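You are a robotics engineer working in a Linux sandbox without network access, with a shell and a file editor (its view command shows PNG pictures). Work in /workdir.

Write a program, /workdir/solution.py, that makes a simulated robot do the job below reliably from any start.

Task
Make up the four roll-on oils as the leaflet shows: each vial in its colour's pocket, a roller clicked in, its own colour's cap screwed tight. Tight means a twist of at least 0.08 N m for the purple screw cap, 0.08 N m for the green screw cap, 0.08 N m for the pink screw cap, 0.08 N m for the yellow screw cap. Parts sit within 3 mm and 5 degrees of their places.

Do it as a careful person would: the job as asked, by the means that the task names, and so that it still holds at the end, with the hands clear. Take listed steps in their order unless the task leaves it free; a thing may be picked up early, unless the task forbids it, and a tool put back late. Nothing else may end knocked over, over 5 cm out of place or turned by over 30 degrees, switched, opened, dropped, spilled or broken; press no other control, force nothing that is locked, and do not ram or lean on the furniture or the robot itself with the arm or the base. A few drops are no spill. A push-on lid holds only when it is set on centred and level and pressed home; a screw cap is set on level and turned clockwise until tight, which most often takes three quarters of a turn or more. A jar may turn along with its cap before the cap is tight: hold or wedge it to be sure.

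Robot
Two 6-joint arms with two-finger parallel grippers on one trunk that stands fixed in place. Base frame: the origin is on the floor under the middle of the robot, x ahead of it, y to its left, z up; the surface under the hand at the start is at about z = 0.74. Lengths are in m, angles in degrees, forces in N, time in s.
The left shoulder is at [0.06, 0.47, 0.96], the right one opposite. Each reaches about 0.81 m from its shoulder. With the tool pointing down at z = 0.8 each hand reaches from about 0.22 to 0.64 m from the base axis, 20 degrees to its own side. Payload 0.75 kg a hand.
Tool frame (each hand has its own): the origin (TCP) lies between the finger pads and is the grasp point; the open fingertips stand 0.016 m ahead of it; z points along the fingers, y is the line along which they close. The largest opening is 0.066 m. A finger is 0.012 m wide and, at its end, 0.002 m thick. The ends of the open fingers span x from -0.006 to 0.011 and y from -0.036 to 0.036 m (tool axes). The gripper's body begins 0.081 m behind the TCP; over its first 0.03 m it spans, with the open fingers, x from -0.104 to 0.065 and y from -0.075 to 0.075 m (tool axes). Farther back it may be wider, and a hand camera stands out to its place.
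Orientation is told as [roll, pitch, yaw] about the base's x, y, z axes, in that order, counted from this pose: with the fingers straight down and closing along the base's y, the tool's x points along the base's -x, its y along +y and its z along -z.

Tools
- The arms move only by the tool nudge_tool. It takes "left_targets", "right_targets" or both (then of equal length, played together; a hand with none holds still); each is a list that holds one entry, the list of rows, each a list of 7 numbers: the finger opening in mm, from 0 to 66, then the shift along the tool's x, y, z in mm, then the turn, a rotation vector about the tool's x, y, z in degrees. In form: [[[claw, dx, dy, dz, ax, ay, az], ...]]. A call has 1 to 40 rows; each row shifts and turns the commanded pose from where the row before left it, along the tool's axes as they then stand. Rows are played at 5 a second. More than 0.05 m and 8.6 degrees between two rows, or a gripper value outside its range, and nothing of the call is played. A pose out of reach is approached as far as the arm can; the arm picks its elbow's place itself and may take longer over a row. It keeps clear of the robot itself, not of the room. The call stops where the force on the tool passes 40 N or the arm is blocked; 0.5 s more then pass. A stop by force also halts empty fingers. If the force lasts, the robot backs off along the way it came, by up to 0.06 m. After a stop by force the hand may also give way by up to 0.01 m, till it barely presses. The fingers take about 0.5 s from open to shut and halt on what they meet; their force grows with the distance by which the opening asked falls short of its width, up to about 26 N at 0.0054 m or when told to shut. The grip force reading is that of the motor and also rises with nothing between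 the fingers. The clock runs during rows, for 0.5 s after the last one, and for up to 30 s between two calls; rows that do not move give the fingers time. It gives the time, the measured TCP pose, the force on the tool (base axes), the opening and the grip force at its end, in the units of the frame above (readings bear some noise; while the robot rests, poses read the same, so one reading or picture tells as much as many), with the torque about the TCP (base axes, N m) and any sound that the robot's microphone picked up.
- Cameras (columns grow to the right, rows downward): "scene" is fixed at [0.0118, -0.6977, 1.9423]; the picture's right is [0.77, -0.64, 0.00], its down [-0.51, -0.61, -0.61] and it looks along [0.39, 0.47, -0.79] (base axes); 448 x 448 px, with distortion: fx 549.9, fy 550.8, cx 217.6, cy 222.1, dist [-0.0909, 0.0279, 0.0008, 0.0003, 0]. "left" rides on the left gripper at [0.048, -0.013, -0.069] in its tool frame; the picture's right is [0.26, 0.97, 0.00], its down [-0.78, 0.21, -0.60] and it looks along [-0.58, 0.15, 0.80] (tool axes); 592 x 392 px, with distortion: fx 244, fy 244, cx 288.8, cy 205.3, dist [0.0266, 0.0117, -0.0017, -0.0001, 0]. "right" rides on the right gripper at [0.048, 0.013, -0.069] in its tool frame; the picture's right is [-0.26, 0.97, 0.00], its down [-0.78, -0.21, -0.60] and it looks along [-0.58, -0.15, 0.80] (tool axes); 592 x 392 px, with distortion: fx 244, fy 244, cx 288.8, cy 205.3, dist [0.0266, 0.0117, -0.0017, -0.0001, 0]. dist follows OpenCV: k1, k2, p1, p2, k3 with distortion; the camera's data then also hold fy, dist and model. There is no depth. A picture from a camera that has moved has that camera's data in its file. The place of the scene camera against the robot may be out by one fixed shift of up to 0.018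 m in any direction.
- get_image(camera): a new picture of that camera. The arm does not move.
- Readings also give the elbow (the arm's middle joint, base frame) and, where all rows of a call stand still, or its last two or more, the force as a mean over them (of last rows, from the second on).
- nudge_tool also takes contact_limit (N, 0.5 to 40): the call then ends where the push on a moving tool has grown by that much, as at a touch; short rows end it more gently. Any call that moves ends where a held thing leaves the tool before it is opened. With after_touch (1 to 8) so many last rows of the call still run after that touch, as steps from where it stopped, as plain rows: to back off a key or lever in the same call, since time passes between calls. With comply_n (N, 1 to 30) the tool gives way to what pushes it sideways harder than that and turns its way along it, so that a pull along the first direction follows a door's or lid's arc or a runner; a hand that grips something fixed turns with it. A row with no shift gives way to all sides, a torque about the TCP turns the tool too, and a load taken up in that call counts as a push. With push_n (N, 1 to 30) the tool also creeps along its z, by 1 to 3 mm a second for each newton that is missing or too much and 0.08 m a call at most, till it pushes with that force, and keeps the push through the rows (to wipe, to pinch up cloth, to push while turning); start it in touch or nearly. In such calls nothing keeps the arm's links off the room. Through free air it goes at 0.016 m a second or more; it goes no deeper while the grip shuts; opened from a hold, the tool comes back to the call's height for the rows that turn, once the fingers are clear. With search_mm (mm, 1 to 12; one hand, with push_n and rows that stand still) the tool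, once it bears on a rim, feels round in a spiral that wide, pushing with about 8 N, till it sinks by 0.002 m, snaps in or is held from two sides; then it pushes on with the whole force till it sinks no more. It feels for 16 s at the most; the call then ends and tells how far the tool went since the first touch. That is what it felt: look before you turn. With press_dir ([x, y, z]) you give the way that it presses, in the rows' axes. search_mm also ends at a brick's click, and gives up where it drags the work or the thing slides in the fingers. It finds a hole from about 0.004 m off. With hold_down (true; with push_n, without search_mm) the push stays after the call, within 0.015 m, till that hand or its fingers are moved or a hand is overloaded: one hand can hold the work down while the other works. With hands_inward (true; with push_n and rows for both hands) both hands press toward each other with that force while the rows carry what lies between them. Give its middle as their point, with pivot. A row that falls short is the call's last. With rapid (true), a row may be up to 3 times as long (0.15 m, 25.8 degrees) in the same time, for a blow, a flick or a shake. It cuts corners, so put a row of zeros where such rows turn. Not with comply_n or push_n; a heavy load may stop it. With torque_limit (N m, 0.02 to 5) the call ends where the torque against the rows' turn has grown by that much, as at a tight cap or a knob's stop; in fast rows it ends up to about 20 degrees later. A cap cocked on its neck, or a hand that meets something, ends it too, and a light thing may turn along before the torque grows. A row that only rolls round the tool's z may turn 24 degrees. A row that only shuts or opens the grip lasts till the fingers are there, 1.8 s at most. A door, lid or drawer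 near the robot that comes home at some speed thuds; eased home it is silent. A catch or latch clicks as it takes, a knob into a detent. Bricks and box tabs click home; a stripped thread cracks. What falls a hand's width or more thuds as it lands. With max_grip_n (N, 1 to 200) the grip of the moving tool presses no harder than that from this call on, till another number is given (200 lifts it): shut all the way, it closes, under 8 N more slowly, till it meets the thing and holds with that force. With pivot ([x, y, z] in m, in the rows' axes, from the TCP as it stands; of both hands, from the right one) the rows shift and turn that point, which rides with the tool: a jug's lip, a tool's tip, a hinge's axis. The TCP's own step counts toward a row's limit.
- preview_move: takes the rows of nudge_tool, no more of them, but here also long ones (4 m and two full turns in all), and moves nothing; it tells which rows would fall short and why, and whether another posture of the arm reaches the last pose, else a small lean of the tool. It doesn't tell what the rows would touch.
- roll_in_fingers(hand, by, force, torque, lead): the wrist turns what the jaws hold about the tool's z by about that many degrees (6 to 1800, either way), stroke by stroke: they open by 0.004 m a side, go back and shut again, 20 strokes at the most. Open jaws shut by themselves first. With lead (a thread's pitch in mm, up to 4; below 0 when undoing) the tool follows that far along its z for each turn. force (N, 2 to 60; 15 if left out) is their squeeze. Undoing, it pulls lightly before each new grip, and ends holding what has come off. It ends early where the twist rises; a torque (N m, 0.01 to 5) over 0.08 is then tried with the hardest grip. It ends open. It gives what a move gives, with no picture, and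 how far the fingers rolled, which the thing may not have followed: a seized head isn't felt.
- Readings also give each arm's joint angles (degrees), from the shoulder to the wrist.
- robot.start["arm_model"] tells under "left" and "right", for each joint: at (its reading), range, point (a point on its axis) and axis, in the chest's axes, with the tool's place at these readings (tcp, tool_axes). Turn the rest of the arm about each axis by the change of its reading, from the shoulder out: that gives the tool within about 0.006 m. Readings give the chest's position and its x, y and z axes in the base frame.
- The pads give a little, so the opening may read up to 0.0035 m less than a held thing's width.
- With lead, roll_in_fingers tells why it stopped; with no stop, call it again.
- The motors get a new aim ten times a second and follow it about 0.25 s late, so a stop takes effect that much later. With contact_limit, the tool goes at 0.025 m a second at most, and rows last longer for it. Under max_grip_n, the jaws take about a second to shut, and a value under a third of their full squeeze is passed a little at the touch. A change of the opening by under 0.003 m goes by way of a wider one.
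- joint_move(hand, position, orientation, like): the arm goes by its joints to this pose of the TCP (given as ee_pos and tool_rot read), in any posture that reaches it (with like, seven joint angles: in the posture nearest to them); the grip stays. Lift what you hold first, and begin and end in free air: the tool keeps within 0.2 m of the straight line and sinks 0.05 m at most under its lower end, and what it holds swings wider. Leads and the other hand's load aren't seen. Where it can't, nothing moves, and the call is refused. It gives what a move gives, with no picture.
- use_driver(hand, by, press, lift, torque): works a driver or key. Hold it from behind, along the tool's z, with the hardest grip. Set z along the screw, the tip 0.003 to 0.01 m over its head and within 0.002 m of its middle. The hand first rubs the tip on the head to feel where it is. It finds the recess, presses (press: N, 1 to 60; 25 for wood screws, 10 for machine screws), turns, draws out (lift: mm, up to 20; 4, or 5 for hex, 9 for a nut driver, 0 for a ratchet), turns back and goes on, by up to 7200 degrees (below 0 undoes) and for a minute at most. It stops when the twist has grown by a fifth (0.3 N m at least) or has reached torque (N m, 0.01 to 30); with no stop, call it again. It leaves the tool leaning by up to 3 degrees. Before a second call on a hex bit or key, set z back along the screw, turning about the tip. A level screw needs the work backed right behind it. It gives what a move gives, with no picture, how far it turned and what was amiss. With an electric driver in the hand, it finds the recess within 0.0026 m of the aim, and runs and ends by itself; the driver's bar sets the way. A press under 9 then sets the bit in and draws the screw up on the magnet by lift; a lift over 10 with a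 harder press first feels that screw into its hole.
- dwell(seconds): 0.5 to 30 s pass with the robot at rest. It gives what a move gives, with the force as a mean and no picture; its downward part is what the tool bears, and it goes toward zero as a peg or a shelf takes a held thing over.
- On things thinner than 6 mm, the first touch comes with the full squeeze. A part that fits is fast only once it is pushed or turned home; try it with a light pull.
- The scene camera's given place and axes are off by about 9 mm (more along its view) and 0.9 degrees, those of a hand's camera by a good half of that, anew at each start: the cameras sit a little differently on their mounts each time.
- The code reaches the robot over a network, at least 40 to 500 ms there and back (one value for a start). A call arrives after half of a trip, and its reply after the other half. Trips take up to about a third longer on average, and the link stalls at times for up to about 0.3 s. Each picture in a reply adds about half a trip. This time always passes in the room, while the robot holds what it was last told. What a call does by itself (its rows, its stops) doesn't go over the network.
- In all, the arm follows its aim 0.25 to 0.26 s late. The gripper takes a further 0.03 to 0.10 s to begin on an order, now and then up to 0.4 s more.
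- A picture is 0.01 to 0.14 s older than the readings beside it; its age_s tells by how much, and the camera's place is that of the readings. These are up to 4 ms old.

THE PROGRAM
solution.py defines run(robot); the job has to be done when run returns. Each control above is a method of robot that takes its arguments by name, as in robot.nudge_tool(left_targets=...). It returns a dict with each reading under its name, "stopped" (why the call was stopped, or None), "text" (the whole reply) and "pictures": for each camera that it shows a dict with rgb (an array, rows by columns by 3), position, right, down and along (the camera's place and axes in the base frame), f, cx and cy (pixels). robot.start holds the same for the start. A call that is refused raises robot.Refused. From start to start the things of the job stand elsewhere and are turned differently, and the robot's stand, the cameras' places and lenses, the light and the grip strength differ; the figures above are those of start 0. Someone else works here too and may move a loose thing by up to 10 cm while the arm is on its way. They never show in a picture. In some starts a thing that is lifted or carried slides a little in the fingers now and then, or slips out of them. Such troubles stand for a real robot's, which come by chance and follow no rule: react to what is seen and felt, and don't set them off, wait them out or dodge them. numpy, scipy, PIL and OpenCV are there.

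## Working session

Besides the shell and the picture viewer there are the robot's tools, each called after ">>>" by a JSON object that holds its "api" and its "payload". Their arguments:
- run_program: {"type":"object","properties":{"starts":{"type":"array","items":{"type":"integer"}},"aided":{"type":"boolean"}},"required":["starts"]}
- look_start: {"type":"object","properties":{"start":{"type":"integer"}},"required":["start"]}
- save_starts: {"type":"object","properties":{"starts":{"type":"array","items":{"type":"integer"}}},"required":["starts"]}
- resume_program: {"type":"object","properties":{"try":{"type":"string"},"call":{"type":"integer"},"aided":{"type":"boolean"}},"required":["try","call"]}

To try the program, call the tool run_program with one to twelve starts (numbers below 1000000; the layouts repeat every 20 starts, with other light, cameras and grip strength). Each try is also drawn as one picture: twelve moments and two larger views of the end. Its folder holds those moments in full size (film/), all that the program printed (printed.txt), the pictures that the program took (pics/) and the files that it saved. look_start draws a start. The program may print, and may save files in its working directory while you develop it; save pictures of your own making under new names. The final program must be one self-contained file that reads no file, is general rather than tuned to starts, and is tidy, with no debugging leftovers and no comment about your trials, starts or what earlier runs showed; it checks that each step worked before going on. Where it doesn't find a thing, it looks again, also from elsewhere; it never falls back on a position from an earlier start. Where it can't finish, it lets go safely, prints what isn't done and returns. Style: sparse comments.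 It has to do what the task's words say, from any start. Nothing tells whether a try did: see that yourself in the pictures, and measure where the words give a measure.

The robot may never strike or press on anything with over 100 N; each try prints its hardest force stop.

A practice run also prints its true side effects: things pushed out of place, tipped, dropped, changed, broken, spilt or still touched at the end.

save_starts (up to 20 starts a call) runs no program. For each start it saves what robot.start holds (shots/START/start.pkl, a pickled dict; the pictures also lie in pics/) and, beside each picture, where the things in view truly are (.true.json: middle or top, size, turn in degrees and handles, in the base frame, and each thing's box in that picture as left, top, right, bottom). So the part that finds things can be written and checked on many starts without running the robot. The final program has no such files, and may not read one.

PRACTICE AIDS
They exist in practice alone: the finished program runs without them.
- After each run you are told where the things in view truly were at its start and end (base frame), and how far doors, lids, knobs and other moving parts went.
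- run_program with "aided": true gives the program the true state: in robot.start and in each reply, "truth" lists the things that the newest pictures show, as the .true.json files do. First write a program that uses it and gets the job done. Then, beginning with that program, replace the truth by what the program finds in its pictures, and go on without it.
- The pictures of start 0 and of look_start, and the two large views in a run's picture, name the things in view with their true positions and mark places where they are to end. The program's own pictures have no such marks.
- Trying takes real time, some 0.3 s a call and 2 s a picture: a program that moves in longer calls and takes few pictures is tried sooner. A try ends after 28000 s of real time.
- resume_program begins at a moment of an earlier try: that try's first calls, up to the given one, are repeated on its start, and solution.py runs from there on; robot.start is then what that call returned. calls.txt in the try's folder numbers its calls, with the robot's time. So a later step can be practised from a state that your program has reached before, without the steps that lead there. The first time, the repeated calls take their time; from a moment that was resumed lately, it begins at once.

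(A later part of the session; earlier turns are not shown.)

```bash
cd /workdir && cat dev/p5_job.py
```

```text
# ---------------------------------------------------------------- the job

STROKE, TORQUE = 260 * DEG, 0.16
PATIENCE = 12
# Where a hand's camera is aimed first and next; places to act on come from the pictures alone.
FIRST_LOOK = {"block": (0.57, -0.07), "vial": (0.575, 0.25), "roller": (0.6, -0.39), "cap": (0.54, -0.39)}
ROUND_ABOUT = [(0, 0), (-0.05, 0.1), (-0.05, -0.1), (-0.16, 0), (0.05, 0), (-0.2, 0.14), (-0.2, -0.14)]
RESTS = {"left": hand_pose([0.38, 0.33, 0.95], -20 * DEG), "right": hand_pose([0.38, -0.36, 0.95], 15 * DEG)}


def turned_near(shape, T, yaw):
    """The same upright part, with its x as near to that heading as its symmetry allows."""
    return upright(T[:3, 3], yaw + wrap(heading(T[:3, 0]) - yaw, shape.symmetry))


def clearance(grasp, shape, others):
    """How far the open hand stays from these other parts on its way to a grasp."""
    points = np.vstack([apply(backed(grasp, back), hand_points(shape.opening)) for back in (0, 0.015, 0.03, 0.05)])
    gaps = [np.maximum(np.linalg.norm(points[:, :2] - T[:2, 3], axis=1) - 1.15 * shape.radius,
                       points[:, 2] - T[2, 3] - shape.height).min() for T in others]
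    return min(gaps, default=1)


def dragged(block, point, goal):
    """Where the block ends when this point of it is pulled straight to the goal."""
    centre, yaw = block[:3, 3], heading(block[:3, 0])
    for left in range(20, 0, -1):
        lever = rot(Z * yaw) @ point
        pull = (goal - centre - lever) * [1, 1, 0] / left
        slide = (0.1 ** 2 * pull + lever * (lever @ pull)) / (0.1 ** 2 + lever @ lever)
        centre, yaw = centre + slide, yaw + (lever[0] * slide[1] - lever[1] * slide[0]) / 0.1 ** 2
    return upright(centre, yaw)


class Load:
    """A part in the fingers: how it sits there now, and how and where it was taken."""

    def __init__(self, arm, shape, part):
        self.shape, self.joints = shape, arm.joints
        self.held = self.taken = inv(arm.pose) @ part
        self.misses = 0


class Job:
    def __init__(self, robot):
        self.left, self.right = Arm(robot, "left"), Arm(robot, "right")
        self.block = self.load = self.working = None
        self.awake, self.brought = set(), False
        self.vials, self.rollers, self.tight, self.caps = set(), set(), set(), {}
        self.retrying, self.chance = False, np.random.default_rng(0)

    def vary(self, size=None):
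        """Nothing at first, but between -1 and 1 after a trouble, so that the next attempt differs."""
        return self.retrying * self.chance.uniform(-1, 1, size)

    # ------------------------------------------------------------ seeing

    def wake(self, arm):
        self.rest(arm)
        best = (0, arm.mount)
        for shift in (0, 0.05, -0.05):
            arm.move(shifted(RESTS[arm.side], X * shift))
            views = []
            for opening in (42 * MM, OPEN):
                arm.set_grip(opening)
                views.append(arm.look())
            best = max(best, calibrate_mount(views, arm.given_mount), key=lambda found: found[0])
            if best[0] > 0.8:
                break
        note("mount", arm.side, best[0], show(gap(arm.given_mount, best[1])))
        arm.mount = best[1]
        self.awake.add(arm.side)

    def rest(self, arm):
        arm.travel(RESTS[arm.side])

    def seat(self, colour):
        return self.block @ pose(POCKETS[colour] - Z * POCKET_DEPTH)

    def fitted_parts(self):
        """The parts in the block, each with its place there."""
        parts = ([(VIAL, c, 0) for c in self.vials] + [(CAP, c, height) for c, height in self.caps.items()]
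                 + [(ROLLER, c, VIAL_HEIGHT) for c in self.rollers - set(self.caps)])
        return [(shape, POCKETS[c] + Z * (height - POCKET_DEPTH)) for shape, c, height in parts]

    def mask(self, view, fitted=False):
        covers = [(shape, self.block @ pose(p)) for shape, p in self.fitted_parts()] if fitted else []
        return view.mask(covers + ([(self.load.shape, view.tool @ self.load.held)] if self.load else []))

    def stand(self, view, shape, fit, height, noise, mask):
        """Calibrates the arm on an upright thing and gives that thing's pose."""
        T = view.arm.calibrate(view, view.fit(shape, fit.pose, LOOSE, mask, (2, 2)), height, noise)
        return levelled(view.fit(shape, levelled(T, height), noise, mask, (2, 2), T).pose, height)

    def block_guesses(self, view, mask):
        """Poses of the block that suit the colours of its labels, or of the vials in it."""
        guesses = []
        for height, offset in ((BLOCK_TOP, LABEL), (BLOCK_TOP + 18 * MM, np.zeros(3))):
            spots = {c: view.spots(c, height, 12 * MM, mask) for c in COLOURS}
            for first, second in itertools.combinations(COLOURS, 2):
                span, middle = np.linalg.norm(POCKETS[second] - POCKETS[first]), (POCKETS[first] + POCKETS[second]) / 2
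                for a, b in itertools.product(spots[first], spots[second]):
                    if abs(np.linalg.norm(b - a) - span) < 0.012 + 0.1 * span:
                        T = upright((a + b) / 2, heading(b - a)) @ pose(-middle - offset)
                        misses = [min([np.linalg.norm(p - apply(T, POCKETS[c] + offset)) for p in spots[c]] + [0.02])
                                  for c in COLOURS]
                        guesses.append((sum(misses), levelled(T, BLOCK_TOP)))
            if not self.vials:
                break
        return [T for _, T in sorted(guesses, key=lambda guess: guess[0])[:5]]

    def see_block(self, view):
        """Finds the block in a picture, where it was or anywhere else."""
        arm, mask, best = view.arm, self.mask(view), None

        def shape(T):
            return Block(self.fitted_parts(), apply(inv(T), view.camera[:3, 3]))

        def guesses():
            if self.block is not None:
                yield self.block, 36
            yield from ((guess, 60) for guess in self.block_guesses(view, mask))

        for guess, hits in guesses():
            scatter, prior = (arm.prior(view, guess[:3, 3], k * 4, 1, 0.5, k * 2) for k in (1, 4))
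            fit = view.search(shape(guess), guess, scatter, prior, mask)
            note("  block", hits, fit.hits, fit.seen, show(gap(guess, fit.pose)))
            stayed = guess is self.block and apart(guess, fit.pose) < 3 * MM
            share = 0.42 if stayed else 0.56 if self.retrying else 0.64
            if fit.good(hits, share) and (best is None or fit.score > best.score):
                best = fit
            if best is not None and best.share > 0.78:
                break
        if best is None:
            mark(view, "no block", [], mask)
            return None
        self.block = self.stand(view, shape(best.pose), best, BLOCK_TOP, spread(20, 0.3, 0.1, 20), mask)
        mark(view, "block", [(shape(self.block), self.block)], mask)
        grey = view.median(apply(self.block, np.linspace([-0.1, 0.028, 0], [0.1, 0.028, 0], 40)), self.mask(view, True))
        if grey is not None and not self.load and 30 < grey.min() and grey.max() < 235:
            arm.white = (arm.white * grey.mean() / grey).astype(np.float32)
        return self.block

    def see_again(self, view, shape, known, height):
        mask = self.mask(view, True)
        fits = view.sightings(shape, height, mask, 0.55, known)
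        fit = next((fit for fit in fits if apart(fit.pose, known) < 0.02), None)
        mark(view, shape.name, [(shape, fit.pose)] if fit else [], mask)
        if fit is None:
            raise Trouble(f"the {shape.name} is no longer where it was")
        if shape is ROLLER:
            height += PLUG * (fit.pose[2, 3] > height + PLUG / 2)
            T = view.fit(shape, levelled(fit.pose, height), spread(10, 0.7, 0.3, 1), mask, (2, 2), fit.pose, 0).pose
        else:
            T = self.stand(view, shape, fit, height, spread(20, 1.5, 0.7, 20 if shape is VIAL else 1), mask)
        return turned_near(shape, levelled(T, height), heading(known[:3, 0]))

    def see_held(self, view, above=-1.0):
        """Follows how the load sits in the fingers, where it may have slid down."""
        load, shape, mask = self.load, self.load.shape, view.mask()
        if view.opening < shape.width - 10 * MM:
            raise Trouble(f"the {shape.name} has slipped out of the fingers")
        last, fits = view.tool @ load.held, []
        highest = last if shape is VIAL else view.tool @ load.taken
        radii = (3, 2, 2) if shape is ROLLER else (6, 4, 3, 2, 2)
        guesses = [shifted(highest, -Z * drop) for drop in np.arange(0, shape.height / 2, 0.4 * shape.size)]
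        for guess in sorted(guesses, key=lambda T: abs(T[2, 3] - last[2, 3])):
            fits.append(view.fit(shape, guess, view.in_hand(shape, guess), mask, radii, above=above))
            if fits[-1].share > 0.82:
                break
        best = max(fits, key=lambda fit: fit.score * (1.25 if abs(fit.pose[2, 3] - last[2, 3]) < 1.5 * MM else 1))
        note("  held", best.hits, best.seen, "SLID" if abs(best.pose[2, 3] - last[2, 3]) > 1.5 * MM else "", show(gap(load.taken, inv(view.tool) @ best.pose)), view.opening, truths(view.arm))
        mark(view, "held", [(shape, best.pose)], mask)
        if best.share < (0.3 if shape is ROLLER else 0.42):
            raise Trouble(f"the {shape.name} does not sit in the fingers as it should")
        load.held = inv(view.tool) @ best.pose
        return best.pose

    def see_vial_in(self, view, colour, play):
        """The vial in its pocket, where it has a little play."""
        seat, mask = self.seat(colour), self.mask(view)
        fit = view.fit(VIAL, seat, spread(play, play, play, 2 * play), mask, (4, 3, 2, 2), above=POCKET_DEPTH + MM)
        note("  seated", colour, fit.hits, fit.seen, show(gap(seat, fit.pose)))
        mark(view, "seated", [(VIAL, fit.pose)], mask)
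        return fit

    def see_cap_on(self, view, colour):
        if self.see_block(view) is None:
            raise Trouble("the block is not to be seen")
        guess, mask = shifted(self.seat(colour), Z * self.caps[colour]), view.mask()
        fit = view.search(CAP, guess, spread(1, 3, 1, 1), spread(1.5, 5, 2, 1), mask)
        note("  cap on", fit.hits, fit.seen, show(gap(self.seat(colour), fit.pose))[:5], truths(view.arm))
        mark(view, "cap on", [(CAP, fit.pose)], mask)
        if not fit.good(48, 0.6):
            return None
        self.caps[colour] = fit.pose[2, 3] - self.seat(colour)[2, 3]
        return fit.pose

    def overview(self, arm, p, tilt):
        """Takes a picture of this place on the table from a pose that the arm reaches."""
        for tilt in np.arange(tilt, 50 * DEG, 6 * DEG):
            T = hand_pose(p, arm.facing(p), tilt) @ pose([0.015, 0, -0.16])
            if arm.spare_reach(T) > 0.02:
                break
        arm.grip = 0 if self.load else OPEN
        arm.travel(arm.lifted(T))
        return arm.look()

    def seek(self, arm, see, place, name, tilt=12 * DEG):
        """Looks for a thing at this place, then round about it."""
        for offset in ROUND_ABOUT:
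            p = np.r_[np.add(place, offset) + 0.03 * self.vary(2), BLOCK_TOP]
            found = see(self.overview(arm, p, tilt)) if p[0] > 0.27 else None
            if found is not None:
                return found
        raise Missing(f"no {name} is to be seen")

    def find_block(self, arm):
        self.seek(arm, self.see_block, FIRST_LOOK["block"] if self.block is None else self.block[:2, 3], "block")

    # ------------------------------------------------------------ fetching and carrying

    def grasp(self, arm, shape, part):
        return arm.reaching(apply(part, Z * shape.grip_height), heading(part[:3, 0]), shape.tilt, shape.grip_point)

    def choose(self, view, shape, count):
        """Of so many loose parts, the one that the hand has room for and that is nearest."""
        arm, mask, options = view.arm, self.mask(view, True), []
        fits = view.sightings(shape, shape.floor, mask, 0.68 if self.retrying else 0.76)
        parts = [levelled(fit.pose, shape.floor) for fit in itertools.islice(fits, count)]
        mark(view, "choose", [(shape, T) for T in parts], mask)
        for T, turn in itertools.product(parts, shape.turns):
            part = turned_near(shape, T, arm.facing(T[:3, 3]) + turn)
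            grasp = self.grasp(arm, shape, part)
            if grasp is not None:
                room = clearance(grasp, shape, [other for other in parts if other is not T])
                effort = np.linalg.norm(T[:3, 3] - arm.chain.shoulder) + 0.2 * abs(turn) + 0.08 * self.vary()
                options.append((min(room, 5 * MM) - 0.005 * effort, part))
        note("choose", shape.name, [round(1000 * float(r), 1) for r, T in sorted(options, key=lambda o: -o[0])[:5]], len(parts), count)
        return max(options, key=lambda option: option[0])[1] if options else None

    def fetch(self, arm, shape, colours):
        """Goes up to a part in stages, looking at each as it may be moved, and lifts it. Gives its colour."""
        part = self.seek(arm, lambda view: self.choose(view, shape, len(colours)), FIRST_LOOK[shape.name], shape.name,
                         max(shape.tilt, 12 * DEG))
        arm.grip = shape.opening
        far, height, misfits = 0.045 + shape.height / 3, shape.floor, np.zeros(len(COLOURS))
        for back in (far, far / 2, 0, 0):
            T = self.grasp(arm, shape, raised(part, height))
            if T is None:
                raise Trouble(f"the {shape.name} is out of reach")
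            if back == far:
                arm.travel(backed(T, back))
            elif back:
                arm.move(backed(T, back), pace=15 * MM)
            elif shape is ROLLER:
                arm.settle(backed(T, 0.008))
                arm.move(shifted(T, -Z * 3.5 * MM), pace=3 * MM, learn=False)
                arm.relax()
                height = apply(arm.pose, finger_corners(arm.opening, 1)[0])[2]
            else:
                arm.settle(T, pace=6 * MM, within=1.2 * MM)
            view = arm.look()
            before, part = part, self.see_again(view, shape, part, height)
            note("  near", back, show(gap(before, part)))
            if apart(before, part) > 5 * MM + back / 6:
                raise Trouble(f"the {shape.name} has been moved")
            if shape is not ROLLER:
                misfits += view.colour_misfits(shape, part, self.mask(view, True))
            if not back and apart(before, part) < 2 * MM:
                break
        colour = min(colours, key=lambda c: (misfits[COLOURS.index(c)], COLOURS.index(c)))
        note("colour", colour, misfits, truths(arm))
        if shape is not ROLLER and not misfits.any():
            raise Trouble(f"the colour of the {shape.name} is not to be seen")
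        if part[2, 3] > height + PLUG / 2:
            note("RETRY on plug")
            arm.settle(shifted(arm.pose, Z * (PLUG + MM)))
        load = Load(arm, shape, part)
        load.held[1, 3] -= apply(load.held, Z * shape.grip_height)[1]
< truncated lines 283-304 >
...reach(goal(None) @ pose([ahead, 0, heights[0]]) @ inv(load.held)), pace=25 * MM)
            for height in heights:
                if height != heights[0]:
                    arm.move(shifted(T, Z * height), pace=8 * MM)
                view, before = arm.look(), self.block
                self.see_held(view)
                if self.see_block(view) is None:
                    self.find_block(arm)
                    break
                T = arm.drawn_in(shifted(goal(view), aside) @ inv(load.held), load.shape.undershoot)
                note("over", height, show(gap(shifted(T, Z * height), arm.pose)), truths(arm))
                if apart(before, self.block) > 5 * MM + height / 6:
                    note("MOVED block", show(gap(before, self.block)))
                    break
            else:
                arm.settle(shifted(T, Z * height), within=0.9 * MM)
                return T
        raise Trouble("the block does not stay in one place")

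    def release(self, arm):
        arm.relax()
        arm.set_grip(arm.opening + 14 * MM)
        self.load = None

    def put_back(self, arm):
        """Lowers the load where it was taken until it stands. A roller's plug has to find its hole."""
        load = self.load
        if not load or arm.opening < 4 * MM:
            return
        T = arm.true_pose(load.joints) @ load.taken @ inv(load.held)
        if apart(arm.pose, T) > 0.015:
            arm.travel(shifted(T, Z * 0.045), pace=20 * MM)
        for attempt in range(8 if load.shape is ROLLER else 0):
            aim = shifted(T, np.r_[self.vary(2) * attempt * 0.4 * MM, 0])
            arm.settle(shifted(aim, Z * (PLUG + 3 * MM)))
            arm.move(shifted(aim, Z * 3 * MM), pace=2 * MM, learn=False)
            if arm.pose[2, 3] < T[2, 3] + 6 * MM:
                return
        for height in np.arange(-MM, min(arm.pose[2, 3] - T[2, 3], 0.045), 5 * MM)[::-1]:
            arm.move(shifted(T, Z * height), pace=3 * MM, learn=False)
            note("lower", height, arm.pose[2, 3] - T[2, 3], truths(arm))
            if arm.pose[2, 3] > T[2, 3] + height + 4 * MM:
                return

    def withdraw(self, arm):
        if arm.grip == 0 and arm.opening > 3 * MM:
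            self.release(arm)
        self.load = None
        T = arm.within_reach(backed(arm.pose, 0.04))
        arm.move(T, arm.lifted(T), pace=15 * MM, learn=False)

    # ------------------------------------------------------------ the block

    def spare_room(self, block):
        """By how much a block that stands there is within reach for what is left to do."""
        spare = [1]
        for colour, pocket in POCKETS.items():
            p = apply(block, pocket)
            if colour not in self.vials:
                spare.append(self.left.spare_reach(hand_pose(p + Z * 0.06, heading(block[:3, 1]), VIAL.tilt)))
            if colour not in self.tight:
                spare.append(self.right.spare_reach(hand_pose(p + Z * 0.09, 0)))
        return min(spare)

    def poking(self, p):
        return self.right.reaching(p, self.right.facing(p), 4 * DEG, FINGERTIP)

    def plan_drag(self):
        options = []
        for colour in [c for c in COLOURS if c not in self.vials]:
            if self.poking(apply(self.block, POCKETS[colour])) is not None:
                for x, y in itertools.product(np.arange(0.24, 0.5, 0.01), np.arange(-0.2, 0.05, 0.01)):
                    goal = np.array([x, y, BLOCK_TOP])
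                    end = dragged(self.block, POCKETS[colour], goal)
                    if apply(end, Block.corners)[:, 0].min() > 0.212 and np.hypot(x, y) > 0.28:
                        options.append((self.spare_room(end), colour, goal))
        return max(options, key=lambda option: option[0], default=(-1, None, None))

    def bring_block(self, arm):
        """Slides the block by one of its pockets to where both arms can work on it."""
        for _ in range(5):
            spare = self.spare_room(self.block)
            note("block at", self.block[:2, 3], heading(self.block[:3, 0]) / DEG, "spare", spare)
            if spare > 0.035:
                break
            better, colour, goal = self.plan_drag()
            note("drag", better, colour, goal)
            if better < spare + 0.01:
                break
            start = apply(self.block, POCKETS[colour])
            arm.grip = OPEN
            arm.travel(backed(self.poking(start), 0.05))
            if self.see_block(arm.look()) is None:
                self.find_block(arm)
                continue
            before, start = start, apply(self.block, POCKETS[colour])
            if np.linalg.norm(start - before) > 0.02 or self.poking(start - Z * 12 * MM) is None:
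                continue
            arm.set_grip(0)
            arm.settle(backed(self.poking(start), 0.008), pace=10 * MM, within=1.5 * MM)
            start, goal = start - Z * 12 * MM, goal - Z * 12 * MM
            arm.move(self.poking(start), pace=5 * MM, learn=False)
            ahead = goal + unit(goal - start) * 8 * MM
            stops = np.linspace(start, ahead, int(np.linalg.norm(goal - start) / 0.04) + 2)[1:]
            arm.haul([self.poking(p) for p in [*stops, ahead]])
            self.block = dragged(self.block, POCKETS[colour], apply(arm.pose, FINGERTIP))
            arm.move(backed(arm.pose, 0.05), pace=10 * MM, learn=False)
            arm.set_grip(OPEN)
            self.find_block(arm)
        if self.spare_room(self.block) < 0.005:
            raise Missing("the block could not be brought within reach")
        self.brought = True

    # ------------------------------------------------------------ vials, rollers and caps

    def take_stock(self, arm):
        """A vial that has left the fingers may have come to stand in its pocket. Tells whether one has."""
        self.find_block(arm)
        view = arm.look()
        found = {c for c in set(COLOURS) - self.vials if self.see_vial_in(view, c, 1).good(48, 0.62)}
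        self.vials |= found
        return bool(found)

    def put_vial(self, arm):
        if self.retrying and self.take_stock(arm):
            return
        colour = self.fetch(arm, VIAL, set(COLOURS) - self.vials)

        def mouth(view):
            return self.block @ pose(POCKETS[colour], rot(Z * np.pi / 2))

        for _ in range(4):
            T = self.carry(arm, mouth, (0.06, 0.025, 0.005))
            arm.move(shifted(T, -Z * (POCKET_DEPTH + MM)), pace=3 * MM, learn=False)
            note("in", show(gap(shifted(T, -Z * POCKET_DEPTH), arm.pose)), arm.reading("contact_force"), truths(arm))
            arm.relax()
            if self.see_held(arm.look(), POCKET_DEPTH + MM)[2, 3] < BLOCK_TOP - 9 * MM:
                break
            note("RETRY vial")
        else:
            raise Trouble(f"the {colour} vial does not go into its pocket")
        self.release(arm)
        self.vials.add(colour)
        arm.move(backed(arm.pose, 0.06), pace=10 * MM)
        view = arm.look()
        if self.see_block(view) is None or self.see_vial_in(view, colour, 1).share < 0.55:
            self.vials.remove(colour)
            raise Trouble(f"the {colour} vial does not stand in its pocket")

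    def neck(self, colour, view):
        p = apply(self.seat(colour) if view is None else self.see_vial_in(view, colour, 0.4).pose, Z * VIAL_HEIGHT)
        return upright(p, self.right.facing(p))

    def click(self, arm, rim):
        """Presses the roller in, harder each time, and lets go when it has clicked. Tells whether it stays so."""
        for force in (8, 14, 20, 26, 20, 26):
            if arm.pose[2, 3] > rim:
                break
            arm.press(force)
            note("press", force, 1000 * (arm.pose[2, 3] - rim), arm.reading("mean force"), truths(arm))
            if "snap" in arm.sounds:
                arm.press(3)
                arm.set_grip(arm.opening + 14 * MM)
                if "pop" not in arm.sounds.split("snap")[-1]:
                    return True
                note("RETRY pop")
                arm.sounds = ""
                arm.set_grip(0)
        return False

    def put_roller(self, arm):
        colour = self.fetch(arm, ROLLER, set(COLOURS) - self.rollers)
        for _ in range(6):
            T = self.carry(arm, functools.partial(self.neck, colour), (0.045, 0.022, 0.013))
            arm.sounds = ""
            arm.move(shifted(T, Z * 2 * MM), pace=2 * MM, learn=False)
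            note("in", show(gap(T, arm.pose)), arm.reading("contact_force"), truths(arm))
            if self.click(arm, T[2, 3] + 6.5 * MM):
                break
            note("RETRY roller")
        else:
            raise Trouble(f"the roller does not click into the {colour} vial")
        self.rollers.add(colour)
        self.load = None
        arm.move(shifted(arm.pose, Z * 0.025), pace=8 * MM, learn=False)

    def put_cap(self, arm):
        colour = self.fetch(arm, CAP, set(COLOURS) - set(self.caps))
        for _ in range(3):
            T = self.carry(arm, functools.partial(self.neck, colour), (0.045, 0.028, 0.017))
            arm.move(shifted(T, -Z * 6 * MM), pace=3 * MM, learn=False)
            note("on", show(gap(T, arm.pose)), arm.reading("contact_force"), truths(arm))
            if arm.pose[2, 3] < T[2, 3] + 3 * MM:
                break
            note("RETRY cap")
        else:
            raise Trouble(f"the {colour} cap does not go over the roller")
        self.release(arm)
        self.caps[colour] = CAP_LOOSE

    def round_cap(self, arm, cap, turn):
        return hand_pose(apply(cap, Z * CAP.grip_height), arm.facing(cap[:3, 3]) + turn)

    def grip_cap(self, arm, colour, turn):
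        """Takes hold of a cap on its vial, with the wrist wound by this angle."""
        cap = shifted(self.seat(colour), Z * self.caps[colour])
        arm.grip = CAP.opening
        arm.move(self.round_cap(arm, cap, 0), self.round_cap(arm, cap, turn), pace=36 * MM, learn=False)
        cap = self.see_cap_on(arm.look(), colour)
        if cap is None:
            raise Trouble(f"the {colour} cap is not between the fingers")
        arm.settle(self.round_cap(arm, cap, turn), within=0.7 * MM)
        arm.set_grip(0, 5)
        if not -4 * MM < arm.opening - CAP.width < 2 * MM:
            raise Trouble(f"the fingers have not closed on the {colour} cap")
        arm.press(3, max(0, self.caps[colour] - CAP_LOOSE))
        self.caps[colour] = min(self.caps[colour], CAP_LOOSE)

    def stroke(self, arm, colour):
        """Turns a cap clockwise as far as the wrist goes, slowly near the end. Tells whether it has gone stiff."""
        wound = STROKE / 2 * (1 - 0.5 * abs(self.vary()))
        self.grip_cap(arm, colour, wound)
        slack = (self.caps[colour] - CAP_TIGHT) / PITCH * 2 * np.pi - 150 * DEG
        turned, torques = 0, [0, 0]
        while turned < wound + STROKE / 2 and np.mean(torques[-2:]) < TORQUE:
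            step = (4 if torques[-1] > TORQUE / 2 else 44 if turned + 60 * DEG < slack else 9) * DEG
            torques.append(arm.twist(step))
            turned += step
        note("stroke", turned / DEG, np.array(torques), arm.opening, truths(arm))
        self.caps[colour] -= PITCH * turned / (2 * np.pi)
        self.release(arm)
        return np.mean(torques[-2:]) >= TORQUE

    def screw_cap(self, arm):
        colour = min(set(self.caps) - self.tight)
        T = self.round_cap(arm, shifted(self.seat(colour), Z * self.caps[colour]), 0)
        if np.linalg.norm(T[:3, 3] - arm.pose[:3, 3]) > 0.02:
            arm.grip = CAP.opening
            arm.travel(shifted(T, Z * 0.035))
            if self.see_cap_on(arm.look(), colour) is None:
                del self.caps[colour]
                raise Trouble(f"the {colour} cap is not on its vial")
        for _ in range(7):
            if self.stroke(arm, colour):
                arm.move(hand_pose(arm.pose[:3, 3] + Z * 0.02, arm.facing(T[:3, 3])), learn=False)
                if self.see_cap_on(arm.look(), colour) is None:
                    raise Trouble(f"the {colour} cap is not to be seen")
                if self.caps[colour] < CAP_TIGHT + 1.8 * MM:
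                    self.tight.add(colour)
                    return
                note("RETRY cocked")
                self.grip_cap(arm, colour, -STROKE / 2)
                for _ in range(6):
                    arm.twist(-STROKE / 6)
                self.release(arm)
        raise Trouble(f"the {colour} cap does not tighten")

    # ------------------------------------------------------------ the whole

    def next_step(self):
        block_near = self.brought and self.spare_room(self.block) > 0
        steps = ((self.left, self.wake, "left" not in self.awake),
                 (self.right, self.wake, "right" not in self.awake),
                 (self.right, self.bring_block, len(self.tight) < 4 and not block_near),
                 (self.left, self.put_vial, len(self.vials) < 4),
                 (self.right, self.put_roller, len(self.rollers) < 4),
                 (self.right, self.screw_cap, len(self.tight) < len(self.caps)),
                 (self.right, self.put_cap, len(self.caps) < 4))
        return next(((arm, step) for arm, step, work in steps if work), None)

    def carefully(self, arm, *steps):
        for step in steps:
            try:
                arm.resync()
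                step(arm)
            except Trouble as trouble:
                print(trouble)
                note("TROUBLE2", trouble)

    def do(self):
        troubles = collections.Counter()
        while self.next_step() and max(troubles.values(), default=0) < PATIENCE:
            arm, step = self.next_step()
            note("checkpoint", checkpoint(self, "%s%d" % (step.__name__, BASE + len(REC))))
            if self.working not in (None, arm):
                self.carefully(self.working, self.rest)
                self.working = None
            try:
                arm.resync()
                if self.working is None and step != self.wake:
                    self.working = arm
                    self.find_block(arm)
                elif step == self.bring_block:
                    self.find_block(arm)
                step(arm)
                self.retrying = False
            except Trouble as trouble:
                self.retrying = True
                print(trouble)
                note("TROUBLE", step.__name__, trouble, truths(arm))
                troubles[step.__name__] += 4 if isinstance(trouble, Missing) else 1
                self.carefully(arm, self.put_back, self.withdraw)
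        if self.working:
            self.carefully(self.working, self.rest)
        for colour in COLOURS:
            for done, what in ((self.vials, "vial is not in its pocket"), (self.rollers, "vial has no roller"),
                               (self.tight, "cap is not screwed tight")):
                if colour not in done:
                    print(f"not done: the {colour} {what}")


def run(robot):
    Job(robot).do()
```

```bash
cd /workdir && cat dev/p4_arm.py; sed -n 278,308p dev/p5_job.py
```

```text
# ---------------------------------------------------------------- arms

JOINTS = [0, 1, 3, 4, 5, 6]
OPEN = 66 * MM
WRIST_LENGTH, WRIST_REACH = 0.2, 0.595
SAFE_HEIGHT = 0.895


class Chain:
    """Kinematics of one arm in the frame of its readings."""

    def __init__(self, start, side):
        model, chest = start["arm_model"][side], np.array(start["chest position"])
        self.at = np.radians(model["at"])[JOINTS]
        self.points = np.array(model["point"])[JOINTS] + chest
        self.axes = unit(np.array(model["axis"])[JOINTS])
        u, _, v = np.linalg.svd(np.array(model["tool_axes"]).T)
        self.tool = pose(model["tcp"] + chest, u @ v)
        self.shoulder = self.points[1]

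    def forward(self, joints):
        R, t, axes, points = np.eye(3), np.zeros(3), [], []
        for axis, point, angle in zip(self.axes, self.points, joints - self.at):
            axes.append(R @ axis)
            points.append(R @ point + t)
            turn = rot(axis * angle)
            R, t = R @ turn, t + R @ (point - turn @ point)
        T = pose(t, R) @ self.tool
        return T, np.vstack([np.cross(axes, T[:3, 3] - points).T, np.transpose(axes)])

    def solve(self, T, joints):
        for _ in range(50):
            now, J = self.forward(joints)
            miss = gap(now, T)
            if np.abs(miss).max() < 2e-6:
                return joints
            step = np.linalg.solve(J.T @ J + 1e-7 * np.eye(6), J.T @ miss)
            joints = joints + step * min(1, 0.3 / np.abs(step).max())
        return None


class Arm:
    """One arm with its hand camera. Its poses are true ones, as far as the pictures have calibrated it."""
    STIFFNESS = np.array([160, 205, 340, 65, 180, 30])

    def __init__(self, robot, side):
        self.robot, self.side = robot, side
        self.chain = Chain(robot.start, side)
        self.offsets, self.doubt = np.zeros(6), np.diag(np.radians([1.0, 0.8, 1.0, 2.5, 2.5, 2.5]) ** 2)
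        self.calibrated_at = self.chain.at
        self.bias = np.zeros(6)
        self.white = np.ones(3, np.float32)
        self.grip, self.command, self.sounds = OPEN, None, ""
        self.read(robot.start)
        self.given_mount = inv(self.chain.forward(self.joints)[0]) @ camera_pose(robot.start["pictures"][side])
        self.mount = self.given_mount

    def read(self, reply):
        self.reply = reply
        R = Rotation.from_euler("xyz", self.reading("tool_rot"), degrees=True).as_matrix() @ DOWN
        coarse = np.radians(self.reading("joint angles"))[JOINTS]
        fine = self.chain.solve(pose(self.reading("ee_pos"), R), coarse)
        self.joints = coarse if fine is None else fine
        self.opening = float(self.reading("opening"))
        self.sounds += str(reply.get("heard") or "")
        return reply

    def call(self, control, **arguments):
        try:
            return self.read(getattr(self.robot, control)(**arguments))
        except self.robot.Refused as refusal:
            raise Trouble(f"the {self.side} arm refused a move: {refusal}") from None

    def reading(self, name):
        return np.array(self.reply[f"{self.side}_{name}"])

    def true_pose(self, joints):
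        return self.chain.forward(joints + self.offsets)[0]

    @property
    def pose(self):
        return self.true_pose(self.joints)

    def joints_for(self, T, near):
        joints = self.chain.solve(T, near + self.offsets)
        if joints is None or np.abs(joints - self.offsets - near).max() > 1:
            raise Trouble(f"the {self.side} arm cannot reach {np.round(T[:3, 3], 3)}")
        return joints - self.offsets

    def spare_reach(self, T):
        return WRIST_REACH - np.linalg.norm(apply(T, -Z * WRIST_LENGTH) - self.chain.shoulder)

    def reaching(self, p, yaw, tilt, point):
        """The hand's pose with this point of the tool at p, tipped further if that is far away."""
        for tilt in np.arange(tilt, 46 * DEG, 3 * DEG):
            T = hand_pose(p, yaw, tilt, point)
            if min(self.spare_reach(T), self.spare_reach(backed(T, 0.05))) > 0.015:
                return T
        return None

    def facing(self, p):
        return heading(p - self.chain.shoulder)

    def drawn_in(self, T, distance):
        return shifted(T, distance * unit((self.chain.shoulder - T[:3, 3]) * [1, 1, 0]))

    def within_reach(self, T):
        for _ in range(100):
            if self.spare_reach(T) < 0.01:
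                T = self.drawn_in(T, 0.004)
        return T

    def lifted(self, T):
        return self.within_reach(raised(T, max(T[2, 3], SAFE_HEIGHT)))

    def look(self):
        picture = self.robot.get_image(camera=self.side)["pictures"][self.side]
        joints = self.chain.solve(camera_pose(picture) @ inv(self.given_mount), self.joints)
        self.joints = self.joints if joints is None else joints
        return View(self, picture, self.joints, self.opening)

    def levelling(self, joints, p):
        """How the seen height and tilt of a thing at p follow the joint offsets."""
        moved = np.abs(joints - self.calibrated_at).sum()
        self.doubt = self.doubt + np.diag(np.radians([0.1, 0.1, 0.1, 0.4, 0.4, 0.4]) ** 2) * moved
        self.calibrated_at = joints
        T, J = self.chain.forward(joints + self.offsets)
        return np.vstack([J[2] + np.cross(J[3:].T, p - T[:3, 3])[:, 2], J[3], J[4]])

    def prior(self, view, p, shift, height, tilt, yaw):
        """What is known beforehand of the seen pose of a thing that stands at p."""
        H = self.levelling(view.joints, p)
        covariance = np.linalg.inv(spread(shift, height, tilt, yaw))
        covariance[2:5, 2:5] += H @ self.doubt @ H.T
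        return np.linalg.inv(covariance)

    def calibrate(self, view, fit, height, noise):
        """Updates the joint offsets from a thing that stands upright at this height. Gives its corrected pose."""
        H, before = self.levelling(view.joints, fit.pose[:3, 3]), view.tool
        miss = np.r_[height - fit.pose[2, 3], np.cross(fit.pose[:3, 2], Z)[:2]]
        R = (np.linalg.inv(fit.information + LOOSE) + np.linalg.inv(noise))[2:5, 2:5]
        gain = self.doubt @ H.T @ np.linalg.inv(H @ self.doubt @ H.T + R)
        note("   calibrate", self.side, "miss", show3(miss), "sd", show3(np.sqrt(np.diag(H @ self.doubt @ H.T))), show3(np.sqrt(np.diag(R))), "offsets", np.degrees(self.offsets + gain @ miss))
        self.offsets = self.offsets + gain @ miss
        self.doubt = self.doubt - gain @ H @ self.doubt
        return view.tool @ inv(before) @ fit.pose

    def command_for(self, joints, way=0, force=np.zeros(3)):
        """The joints are springs with friction: the command leads them by their sag, drag and load."""
        J = self.chain.forward(joints)[1]
        lever = -J[2, 1]
        sag = np.radians([0, -2.82 * lever, -0.47, 0.03, 0.07, 0])
        drag = np.radians([0.12, 0.7 + lever, 0.43, 0.13, 0.23, 0.18])
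        return joints + self.bias + sag + way * drag + J[:3].T @ force / self.STIFFNESS

    def resync(self):
        """Makes the commanded pose known: rows count from it, and no reading tells it."""
        self.bias = np.zeros(6)
        T = self.chain.forward(self.command_for(self.joints))[0]
        angles = Rotation.from_matrix(T[:3, :3] @ DOWN).as_euler("xyz", degrees=True)
        self.command = T
        self.call("joint_move", hand=self.side, position=T[:3, 3].tolist(), orientation=angles.tolist(),
                  like=self.reading("joint angles").tolist())

    def nudge(self, rows):
        stopped = self.call("nudge_tool", **{self.side + "_targets": [rows]})["stopped"]
        note("sound", self.reply.get("heard"), truths(self), level=1 if self.reply.get("heard") else 9)
        if stopped:
            note("STOPPED", self.side, stopped, truths(self))
            raise Trouble(f"the {self.side} arm was stopped: {stopped}")

    def play(self, commands):
        """Plays one row for each of these joint commands."""
        rows = []
        for joints in commands:
            step = gap(self.command, self.chain.forward(joints)[0])
            count = int(max(np.linalg.norm(step[:3]) / 0.048, np.linalg.norm(step[3:]) / (8.3 * DEG))) + 1
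            for _ in range(count):
                row = np.r_[step[:3] @ self.command[:3, :3] / MM, step[3:] @ self.command[:3, :3] / DEG] / count
                rows.append([self.grip / MM, *row.round(4).tolist()])
                self.command = stepped(self.command, step / count)
        for first in range(0, len(rows), 40):
            self.nudge(rows[first:first + 40])

    def follow(self, path, force=np.zeros(3)):
        """The commands that take the joints along a path."""
        way, commands = np.zeros(6), []
        for before, joints in zip(path, path[1:]):
            way = np.where(np.abs(joints - before) > 0.004 * DEG, np.sign(joints - before), way)
            if not commands:
                commands.append(self.command_for(before, way, force))
            commands.append(self.command_for(joints, way, force))
        return commands + commands[-1:] * 2

    def path(self, stops, pace):
        """Joints along straight lines through these poses, a row apart, gently begun and ended."""
        poses = [self.pose, *stops]
        steps = [gap(a, b) for a, b in zip(poses, poses[1:])]
        ends = np.cumsum([0] + [max(np.linalg.norm(s[:3]), np.linalg.norm(s[3:]) * 0.25, 1e-9) for s in steps])
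        count = int(np.ceil(1.3 * ends[-1] / pace))
        share = np.arange(1, count + 1) / count
        path = [self.joints]
        for at in (share - 0.5 * np.sin(2 * np.pi * share) / (2 * np.pi)) * ends[-1]:
            k = min(np.searchsorted(ends, at), len(steps)) - 1
            T = stepped(poses[k], steps[k] * np.interp(at, ends[k:k + 2], [0, 1]))
            path.append(self.joints_for(T, path[-1]))
        return path

    def move(self, *stops, pace=30 * MM, learn=True):
        path = self.path(stops, pace)
        self.play(self.follow(path) + [self.command_for(path[-1])])
        miss = path[-1] - self.joints
        note("move", self.side, "miss", show(gap(stops[-1], self.pose)), np.degrees(miss), np.degrees(self.bias), level=2)
        if learn:
            if np.linalg.norm(gap(stops[-1], self.pose)[:3]) > 0.014:
                raise Trouble(f"the {self.side} arm has not got to where it was sent")
            self.bias = np.clip(self.bias + 0.3 * miss * min(1, 0.5 * DEG / np.abs(miss).max()), -DEG, DEG)

    def travel(self, *stops, pace=30 * MM):
        """Goes over everything on the table to these poses."""
        self.move(self.lifted(self.pose), self.lifted(stops[0]), *stops, pace=pace)

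    def settle(self, T, pace=5 * MM, within=0.8 * MM):
        """Moves in free air until the hand is as near to this pose as asked."""
        def error():
            miss = gap(self.pose, T)
            return max(np.linalg.norm(miss[:2]), abs(miss[2]) / 2, np.linalg.norm(miss[3:]) * 0.06)

        for attempt in range(7):
            if error() < within * max(1, attempt / 2.5):
                return
            self.move(T, pace=pace)
        if error() > 4 * MM:
            raise Trouble(f"the {self.side} arm does not settle")

    def haul(self, stops):
        """Moves against a level drag, which it learns from how far it falls short."""
        force = 8 * unit((stops[-1] - self.pose)[:3, 3] * [1, 1, 0])
        for T in stops:
            path = self.path([T], 12 * MM)
            self.play(self.follow(path, force))
            J = self.chain.forward(self.joints)[1][:2]
            force[:2] += 0.7 * np.linalg.solve(J @ (J / self.STIFFNESS).T, gap(self.pose, T)[:2])
            force *= min(1, 18 / np.linalg.norm(force))
            note("haul", show(gap(T, self.pose)), force, self.reading("contact_force"))
        self.resync()

    def press(self, force, depth=0.0, rows=5):
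        """Presses straight down from where the hand is. What gives way is followed for this depth."""
        joints = self.joints_for(shifted(self.pose, -Z * depth), self.joints)
        start = self.chain.solve(self.command, self.joints)
        end = self.command_for(joints, force=-Z * force)
        self.play([*np.linspace(start, end, rows + 1)[1:], end, end, end])

    def relax(self):
        self.play([self.command_for(self.joints)] * 2)

    def set_grip(self, opening, rows=4):
        self.grip = opening
        self.nudge([[opening / MM] + [0] * 6] * rows)

    def twist(self, angle):
        """Turns the hand along a cap's thread and gives the torque against it."""
        feed = PITCH * angle / (2 * np.pi)
        self.nudge([[self.grip / MM, 0, 0, feed / MM / 2, 0, 0, angle / DEG / 2]] * 2)
        self.command = self.command @ pose(Z * feed, rot(Z * angle))
        return -self.reading("torque") @ self.pose[:3, 2]
        if part[2, 3] > height + PLUG / 2:
            note("RETRY on plug")
            arm.settle(shifted(arm.pose, Z * (PLUG + MM)))
        load = Load(arm, shape, part)
        load.held[1, 3] -= apply(load.held, Z * shape.grip_height)[1]
        arm.set_grip(0, 6)
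        note("grip", arm.opening, arm.reading("gripper_force"), show(gap(DOWN4, load.held)), truths(arm))
        if not -4 * MM < arm.opening - shape.width < 2 * MM:
            raise Trouble(f"the fingers have not closed on the {shape.name}")
        self.load = load
        arm.move(shifted(arm.pose, Z * 0.02), pace=6 * MM)
        self.see_held(arm.look())
        if shape is not ROLLER and np.linalg.norm(load.held[:3, 3] - load.taken[:3, 3]) > 7 * MM:
            raise Trouble(f"the {shape.name} has slid in the fingers")
        return colour

    def carry(self, arm, goal, heights):
        """Brings the load to just over its goal, looking at both on the way down. Gives the hand's pose there."""
        load = self.load
        aside = np.r_[self.chance.uniform(-0.7, 0.7, 2) * MM * min(load.misses, 2), 0]
        load.misses += 1
        for attempt in range(6):
            self.retrying |= attempt > 0
            if self.spare_room(self.block) < 0:
                raise Trouble("the block is out of reach")
            ahead = 0.03 - 0.14 * np.tan(lean_of(load.held))
            arm.travel(arm.within_reach(goal(None) @ pose([ahead, 0, heights[0]]) @ inv(load.held)), pace=25 * MM)
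            for height in heights:
                if height != heights[0]:
                    arm.move(shifted(T, Z * height), pace=8 * MM)
                view, before = arm.look(), self.block
```

```bash
cd /workdir && cat dev/p2_shapes.py; cat dev/build.py; ls dev; cat dev/ends.py
```

```text
# ---------------------------------------------------------------- shapes

BOARD, BAR, BLOCK_TOP = 0.748, 0.762, 0.768
POCKETS = {c: np.array([54 * (i - 1.5), 8, 0]) * MM for i, c in enumerate(COLOURS)}
LABEL = np.array([0, -30, 0.5]) * MM
POCKET_DEPTH = 16 * MM
FINGERTIP = np.array([3.7, 0, 15]) * MM
VIAL_HEIGHT, PLUG, CAP_LOOSE, CAP_TIGHT, PITCH = np.array([72, 9, 67.3, 61.3, 3]) * MM

ANY, DARKER, BRIGHTER = np.zeros(3), -unit(np.ones(3)), unit(np.ones(3))
WHITER = unit(np.array([0.0, 0.4, 1.0]))
TINGES = dict(zip(COLOURS, unit(np.array([[0.4, -0.8, 0.7], [-0.7, 0.8, -0.1], [0.9, -0.4, -0.2], [0.6, 0.3, -0.8]]))))


def edges(points, along, inward, contrast):
    """Rows of: point, direction of the edge, direction to its inner side, that side's colour step."""
    return np.hstack(np.broadcast_arrays(points, unit(along), inward, contrast))


def line(a, b, count, inward, contrast=ANY, trim=0.08):
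    a, b = np.asarray(a, float), np.asarray(b, float)
    return edges(a + np.linspace(trim, 1 - trim, count)[:, None] * (b - a), b - a, inward, contrast)


def frame(centre, half_x, half_y, counts, contrast):
    rows = []
    for side in (-1, 1):
        for across, along, count in ((Y * half_y, X * half_x, counts[0]), (X * half_x, Y * half_y, counts[1])):
            middle = centre + side * across
            rows.append(line(middle - along, middle + along, count, -side * unit(across), contrast))
    return np.vstack(rows)


def ring(radius, z, half=0.0):
    """A circle, or with half a square of that half width with corners of that radius (mm)."""
    a = (np.arange(32) + 0.5) * np.pi / 16
    out = np.stack([np.cos(a), np.sin(a)], 1)
    xy = radius * out + (half - radius if half else 0) * np.sign(out)
    return np.c_[xy, np.full(len(a), z)] * MM


def solid(*rings):
    return np.vstack([ring(*r) for r in rings])


class Sight:
    """Convex solids as seen from eye, in thousandths of a radian."""

    def __init__(self, eye, target):
        look = unit(target - eye)
        right = unit(np.cross(look, [0.31, 0.77, 0.56]))
        self.eye, self.axes = eye, np.stack([right, np.cross(look, right), look], 1)

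    def flat(self, points):
        local = (points - self.eye) @ self.axes
        return 1000 * local[:, :2] / np.maximum(local[:, 2:], 1e-4)

    def hull(self, points):
        return points[cv2.convexHull(self.flat(points).astype(np.float32), returnPoints=False)[:, 0]]

    def beside(self, points, hull, margin):
        corners = self.flat(hull)
        sides = unit(np.roll(corners, -1, 0) - corners)
        d = self.flat(points)[:, None] - corners
        return (sides[:, 0] * d[..., 1] - sides[:, 1] * d[..., 0]).min(1) < -margin


def outline(solids, eye, contrasts, spacing):
    """The outline of a union of convex solids."""
    sight = Sight(eye, solids[0].mean(0))
    hulls = [sight.hull(s) for s in solids]
    rows = []
    for hull, contrast in zip(hulls, contrasts):
        steps = np.roll(hull, -1, 0) - hull
        lengths = np.linalg.norm(steps, axis=1)
        ends = np.cumsum(lengths)
        at = np.arange(spacing / 2, ends[-1], spacing)
        i = np.searchsorted(ends, at)
        points = hull[i] + steps[i] * (1 - (ends[i] - at) / lengths[i])[:, None]
        keep = np.ones(len(points), bool)
        for other in hulls:
            if other is not hull:
                keep &= sight.beside(points, other, 1)
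        rows.append(edges(points, steps[i], hull.mean(0) - points, contrast)[keep])
    return np.vstack(rows)


class Block:
    """The block with the parts in it. Origin in the middle of the top, x to the yellow pocket, labels at -y."""
    size = 22 * MM
    corners = np.array([[x, y, 0] for x in (-112, 112) for y in (-36, 36)]) * MM
    bare = np.vstack(
        [frame(np.zeros(3), 112 * MM, 36 * MM, (30, 10), ANY)]
        + [frame(p - Z * 1.2 * MM, 12.5 * MM, 12.5 * MM, (7, 7), DARKER) for p in POCKETS.values()]
        + [frame(p + LABEL, 24.5 * MM, 9 * MM, (10, 5), TINGES[c]) for c, p in POCKETS.items()])

    def __init__(self, parts, eye):
        self.model = self.bare
        for shape, p in sorted(parts, key=lambda part: (-np.linalg.norm((part[1] - eye)[:2]), part[1][2])):
            sight = Sight(eye, p)
            for points in shape.solids:
                self.model = self.model[sight.beside(self.model[:, :3], sight.hull(points + p), 6)]
            own = shape.edges(eye - p)[::2]
            own = own[own[:, 2] > max(0, MM - p[2]) - 1e-6]
            self.model = np.vstack([self.model, own + np.r_[p, np.zeros(9)]])

    def edges(self, eye):
        return self.model


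class Vial:
    """Origin in the middle of the foot, the faces square to x and y. The glass has a bright rim, left out here."""
    name, floor, symmetry = "vial", BOARD, 90 * DEG
    size, radius, height, undershoot = np.array([6, 13, 72, 1.5]) * MM
    blobs = [(colour, 38, 10) for colour in COLOURS] + [("dark", 58, 0)]
    grip_height, width, opening = np.array([36, 24, 40]) * MM
    grip_point, tilt, turns = np.array([3, 0, 8]) * MM, 25 * DEG, np.radians([0, 90, -90])
    solids = [solid((2.1, 1.7, 11.7), (2.1, 54.8, 11.7)), solid((0.1, 19.25, 12.12), (0.1, 52.4, 12.12)),
              solid((11.5, 54.8), (7.55, 58.4)), solid((7.55, 58.4), (7.45, 72.2))]

    def faces(self, eye):
        return [out for out in (X, Y, -X, -Y) if unit(eye - out * 12 * MM - Z * 35 * MM) @ out > 0.2]

    def edges(self, eye):
        rows = [outline(self.solids, eye, (DARKER, ANY, DARKER, DARKER), 2 * MM)]
        for out in self.faces(eye):
            half = np.cross(Z, out) * 11 * MM
            for z, up, contrast in ((19.25, 1, BRIGHTER), (33.2, 1, WHITER), (40.35, -1, WHITER), (52.4, -1, BRIGHTER)):
                middle = (out * 12.12 + Z * z) * MM
                rows.append(line(middle - half, middle + half, 8, Z * up, contrast))
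        return np.vstack(rows)

    def swatches(self, eye):
        """Points that have its colour, and points that show the light on it."""
        return [np.array([out * 12.12 + np.cross(Z, out) * a + Z * z for out in self.faces(eye)
                          for a in (-7, -2, 2, 7) for z in heights]).reshape(-1, 3) * MM
                for heights in ((24, 28, 45, 48), (36, 37.5))]


class Cap:
    """Origin in the middle of the rim."""
    name, floor, symmetry = "cap", BOARD, 1e-9
    size, radius, height, undershoot = np.array([7, 11.4, 30, 0.4]) * MM
    blobs = [(colour, 18, 0) for colour in COLOURS]
    grip_height, width, opening = np.array([21, 22.8, 40]) * MM
    grip_point, tilt, turns = np.zeros(3), 0.0, np.radians([0, 25, -25, 50, -50, 75, -75])
    solids = [solid((11.4, 0), (11.4, 28.8), (10.35, 29.8))]

    def edges(self, eye):
        return outline(self.solids, eye, (ANY,), 1.5 * MM)

    def swatches(self, eye):
        return solid((7, 8), (7, 22)), ring(24, 0)


class Roller:
    """Origin in the middle of the flange's underside, the plug below it."""
    name, floor, symmetry = "roller", BAR, 1e-9
    size, radius, height, undershoot = np.array([4, 7.6, 14, 0.5]) * MM
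    blobs = [("white", 8, 0)]
    grip_height, width, opening = np.array([1.5, 14.5, 32]) * MM
    grip_point, tilt, turns = FINGERTIP, 10 * DEG, np.radians([0, 30, -30])
    solids = [solid((7.7, 0), (7.7, 1.3)), solid((7.05, 1.3), (7.05, 9.7), (5.3, 11.4), (3.2, 13), (1.2, 13.9)),
              solid((5, -0.5), (5, -7.8), (4.5, -8.8))]
    ball = ring(4.2, 10.8)

    def edges(self, eye):
        ball = edges(self.ball, np.cross(Z, self.ball), -self.ball * [1, 1, 0], DARKER)
        return np.vstack([outline(self.solids, eye, (WHITER, WHITER, ANY), 1 * MM),
                          ball[self.ball @ (eye * [1, 1, 0]) > 0]])


VIAL, CAP, ROLLER = Vial(), Cap(), Roller()


def finger_edges(opening):
    """Straight edges of both fingers in the tool frame: the tip, the inner and the outer flank."""
    rows = []
    for side in (-1, 1):
        near, far, root, back = finger_corners(opening, side)[:4]
        rows += [line(near, far, 8, Y * side, trim=0.2), line(far, root, 24, Y * side, trim=0.04),
                 line(near, back, 18, -X, trim=0.1)]
    return np.vstack(rows)


def finger_corners(opening, side):
    corners = np.array([[8.79, 0.27, 15.3], [-1.2, -0.11, 14.23], [-20.92, 5.49, -40], [14.5, 15.3, -15],
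                        [17, 6, -40]]) * MM
    return (corners + Y * opening / 2) * [1, side, 1]


def hand_points(opening):
    """Points on the outside of the fingers and under the camera, in the tool frame."""
    flanks = [np.linspace([tip, 2, 15], [root, 28, -45], 11) * MM + Y * opening / 2
              for tip, root in ((9, 20), (-1, -22))]
    camera = np.array(list(itertools.product((35, 65), (-35, 0, 35), (-60, -80)))) * MM
    return np.vstack([*flanks, *(flank * [1, -1, 1] for flank in flanks), camera])


import sys,glob,re
src=''.join(open(f).read() for f in sorted(glob.glob('/workdir/dev/p[1-9]_*.py')))
if 'final' in sys.argv:
    src=''.join(l for l in src.splitlines(True) if not re.match(r'\s*(note|mark)\(',l))
else:
    src+=open('/workdir/dev/tail.py').read()
    for a in sys.argv[1:]:
        if ':' in a:
            import pickle,base64
            run,name=a.split(':'); st=pickle.load(open(f'/workdir/runs/{run}/states.pkl','rb'))[name]
            src+='\nSTATE = %r\n'%base64.b64encode(pickle.dumps(st)); print('resume at call',st[0])
        else: src+=open(a).read()
compile(src,'solution.py','exec')
open('/workdir/solution.py','w').write(src); print(len(src.splitlines()),'lines')
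a1.py
a2.py
a3.py
a4.py
a5.py
a6.py
a7.py
a8.py
a9.py
b1.py
b2.py
b3.py
b4.py
b5.py
b6.py
b7.py
b8.py
base.py
build.py
c1.py
c2.py
c3.py
c4.py
c5.py
calls.py
d1.py
d2.py
d3.py
d4.py
d5.py
e1.py
e2.py
e3.py
e4.py
e5.py
ends.py
env.py
f1.py
f2.py
f3.py
final_v1.py
fit0.py
g1.py
g2.py
g3.py
g4.py
g5.py
g6.py
g7.py
h1.py
h2.py
h3.py
h4.py
h5.py
h6.py
jumps.py
k1.py
k2.py
k3.py
k4.py
k5.py
k6.py
k7.py
k8.py
k9.py
kin.py
light.py
mk.py
mont.py
off.py
old_p5.txt
p1_math.py
p2_shapes.py
p3_view.py
p4_arm.py
p5_job.py
replay.py
shapefit.py
slides.py
tail.py
tools.py
views.py
x1.py
x2.py
x3.py
x4.py
x40.py
x41.py
x42.py
x5.py
x6.py
x7.py
x8.py
"""Judges each run from the last true pose seen of every part."""
from env import *
NAMES={'lavender':'purple','mint':'green','rose':'pink','lemon':'yellow'}
for run in sorted(glob.glob('/workdir/runs/'+sys.argv[1])):
    S,R=rec(os.path.basename(run)); last={}; rollers={}; sounds=[]
    for n,kw,r in R:
        if r.get('heard'): sounds.append(str(r['heard']))
        for t in r.get('truth',[]):
            if t['name']=='roller ball':
                for c,k in NAMES.items():
                    v=last.get(c+' oil vial')
                    if v and np.linalg.norm(np.subtract(t['centre'],v['centre'])[:2])<.006: rollers[k]=t['centre'][2]-v['centre'][2]
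            else: last[t['name']]=t
    b=last['slate filling block']; B=upright(b['centre'],b['yaw']*DEG); out=[]
    for c,k in NAMES.items():
        v,cap=last[c+' oil vial'],last[k+' screw cap']; p=apply(inv(B),v['centre'])
        out.append('%s d%.1f y%d t%d r%.0f c%.0f'%(k[:2],1000*np.linalg.norm((p-POCKETS[k])[:2]),wrap(v['yaw']-b['yaw'],90),v['tilt'],1000*rollers.get(k,0),1000*(cap['centre'][2]-v['centre'][2])))
    txt=open(run+'/notes.txt').read()
    print(os.path.basename(run)[4:],'|'.join(out),{x:sounds.count(x) for x in set(sounds)},'T',txt.count('TROUBLE'),'R',txt.count('RETRY'))
```

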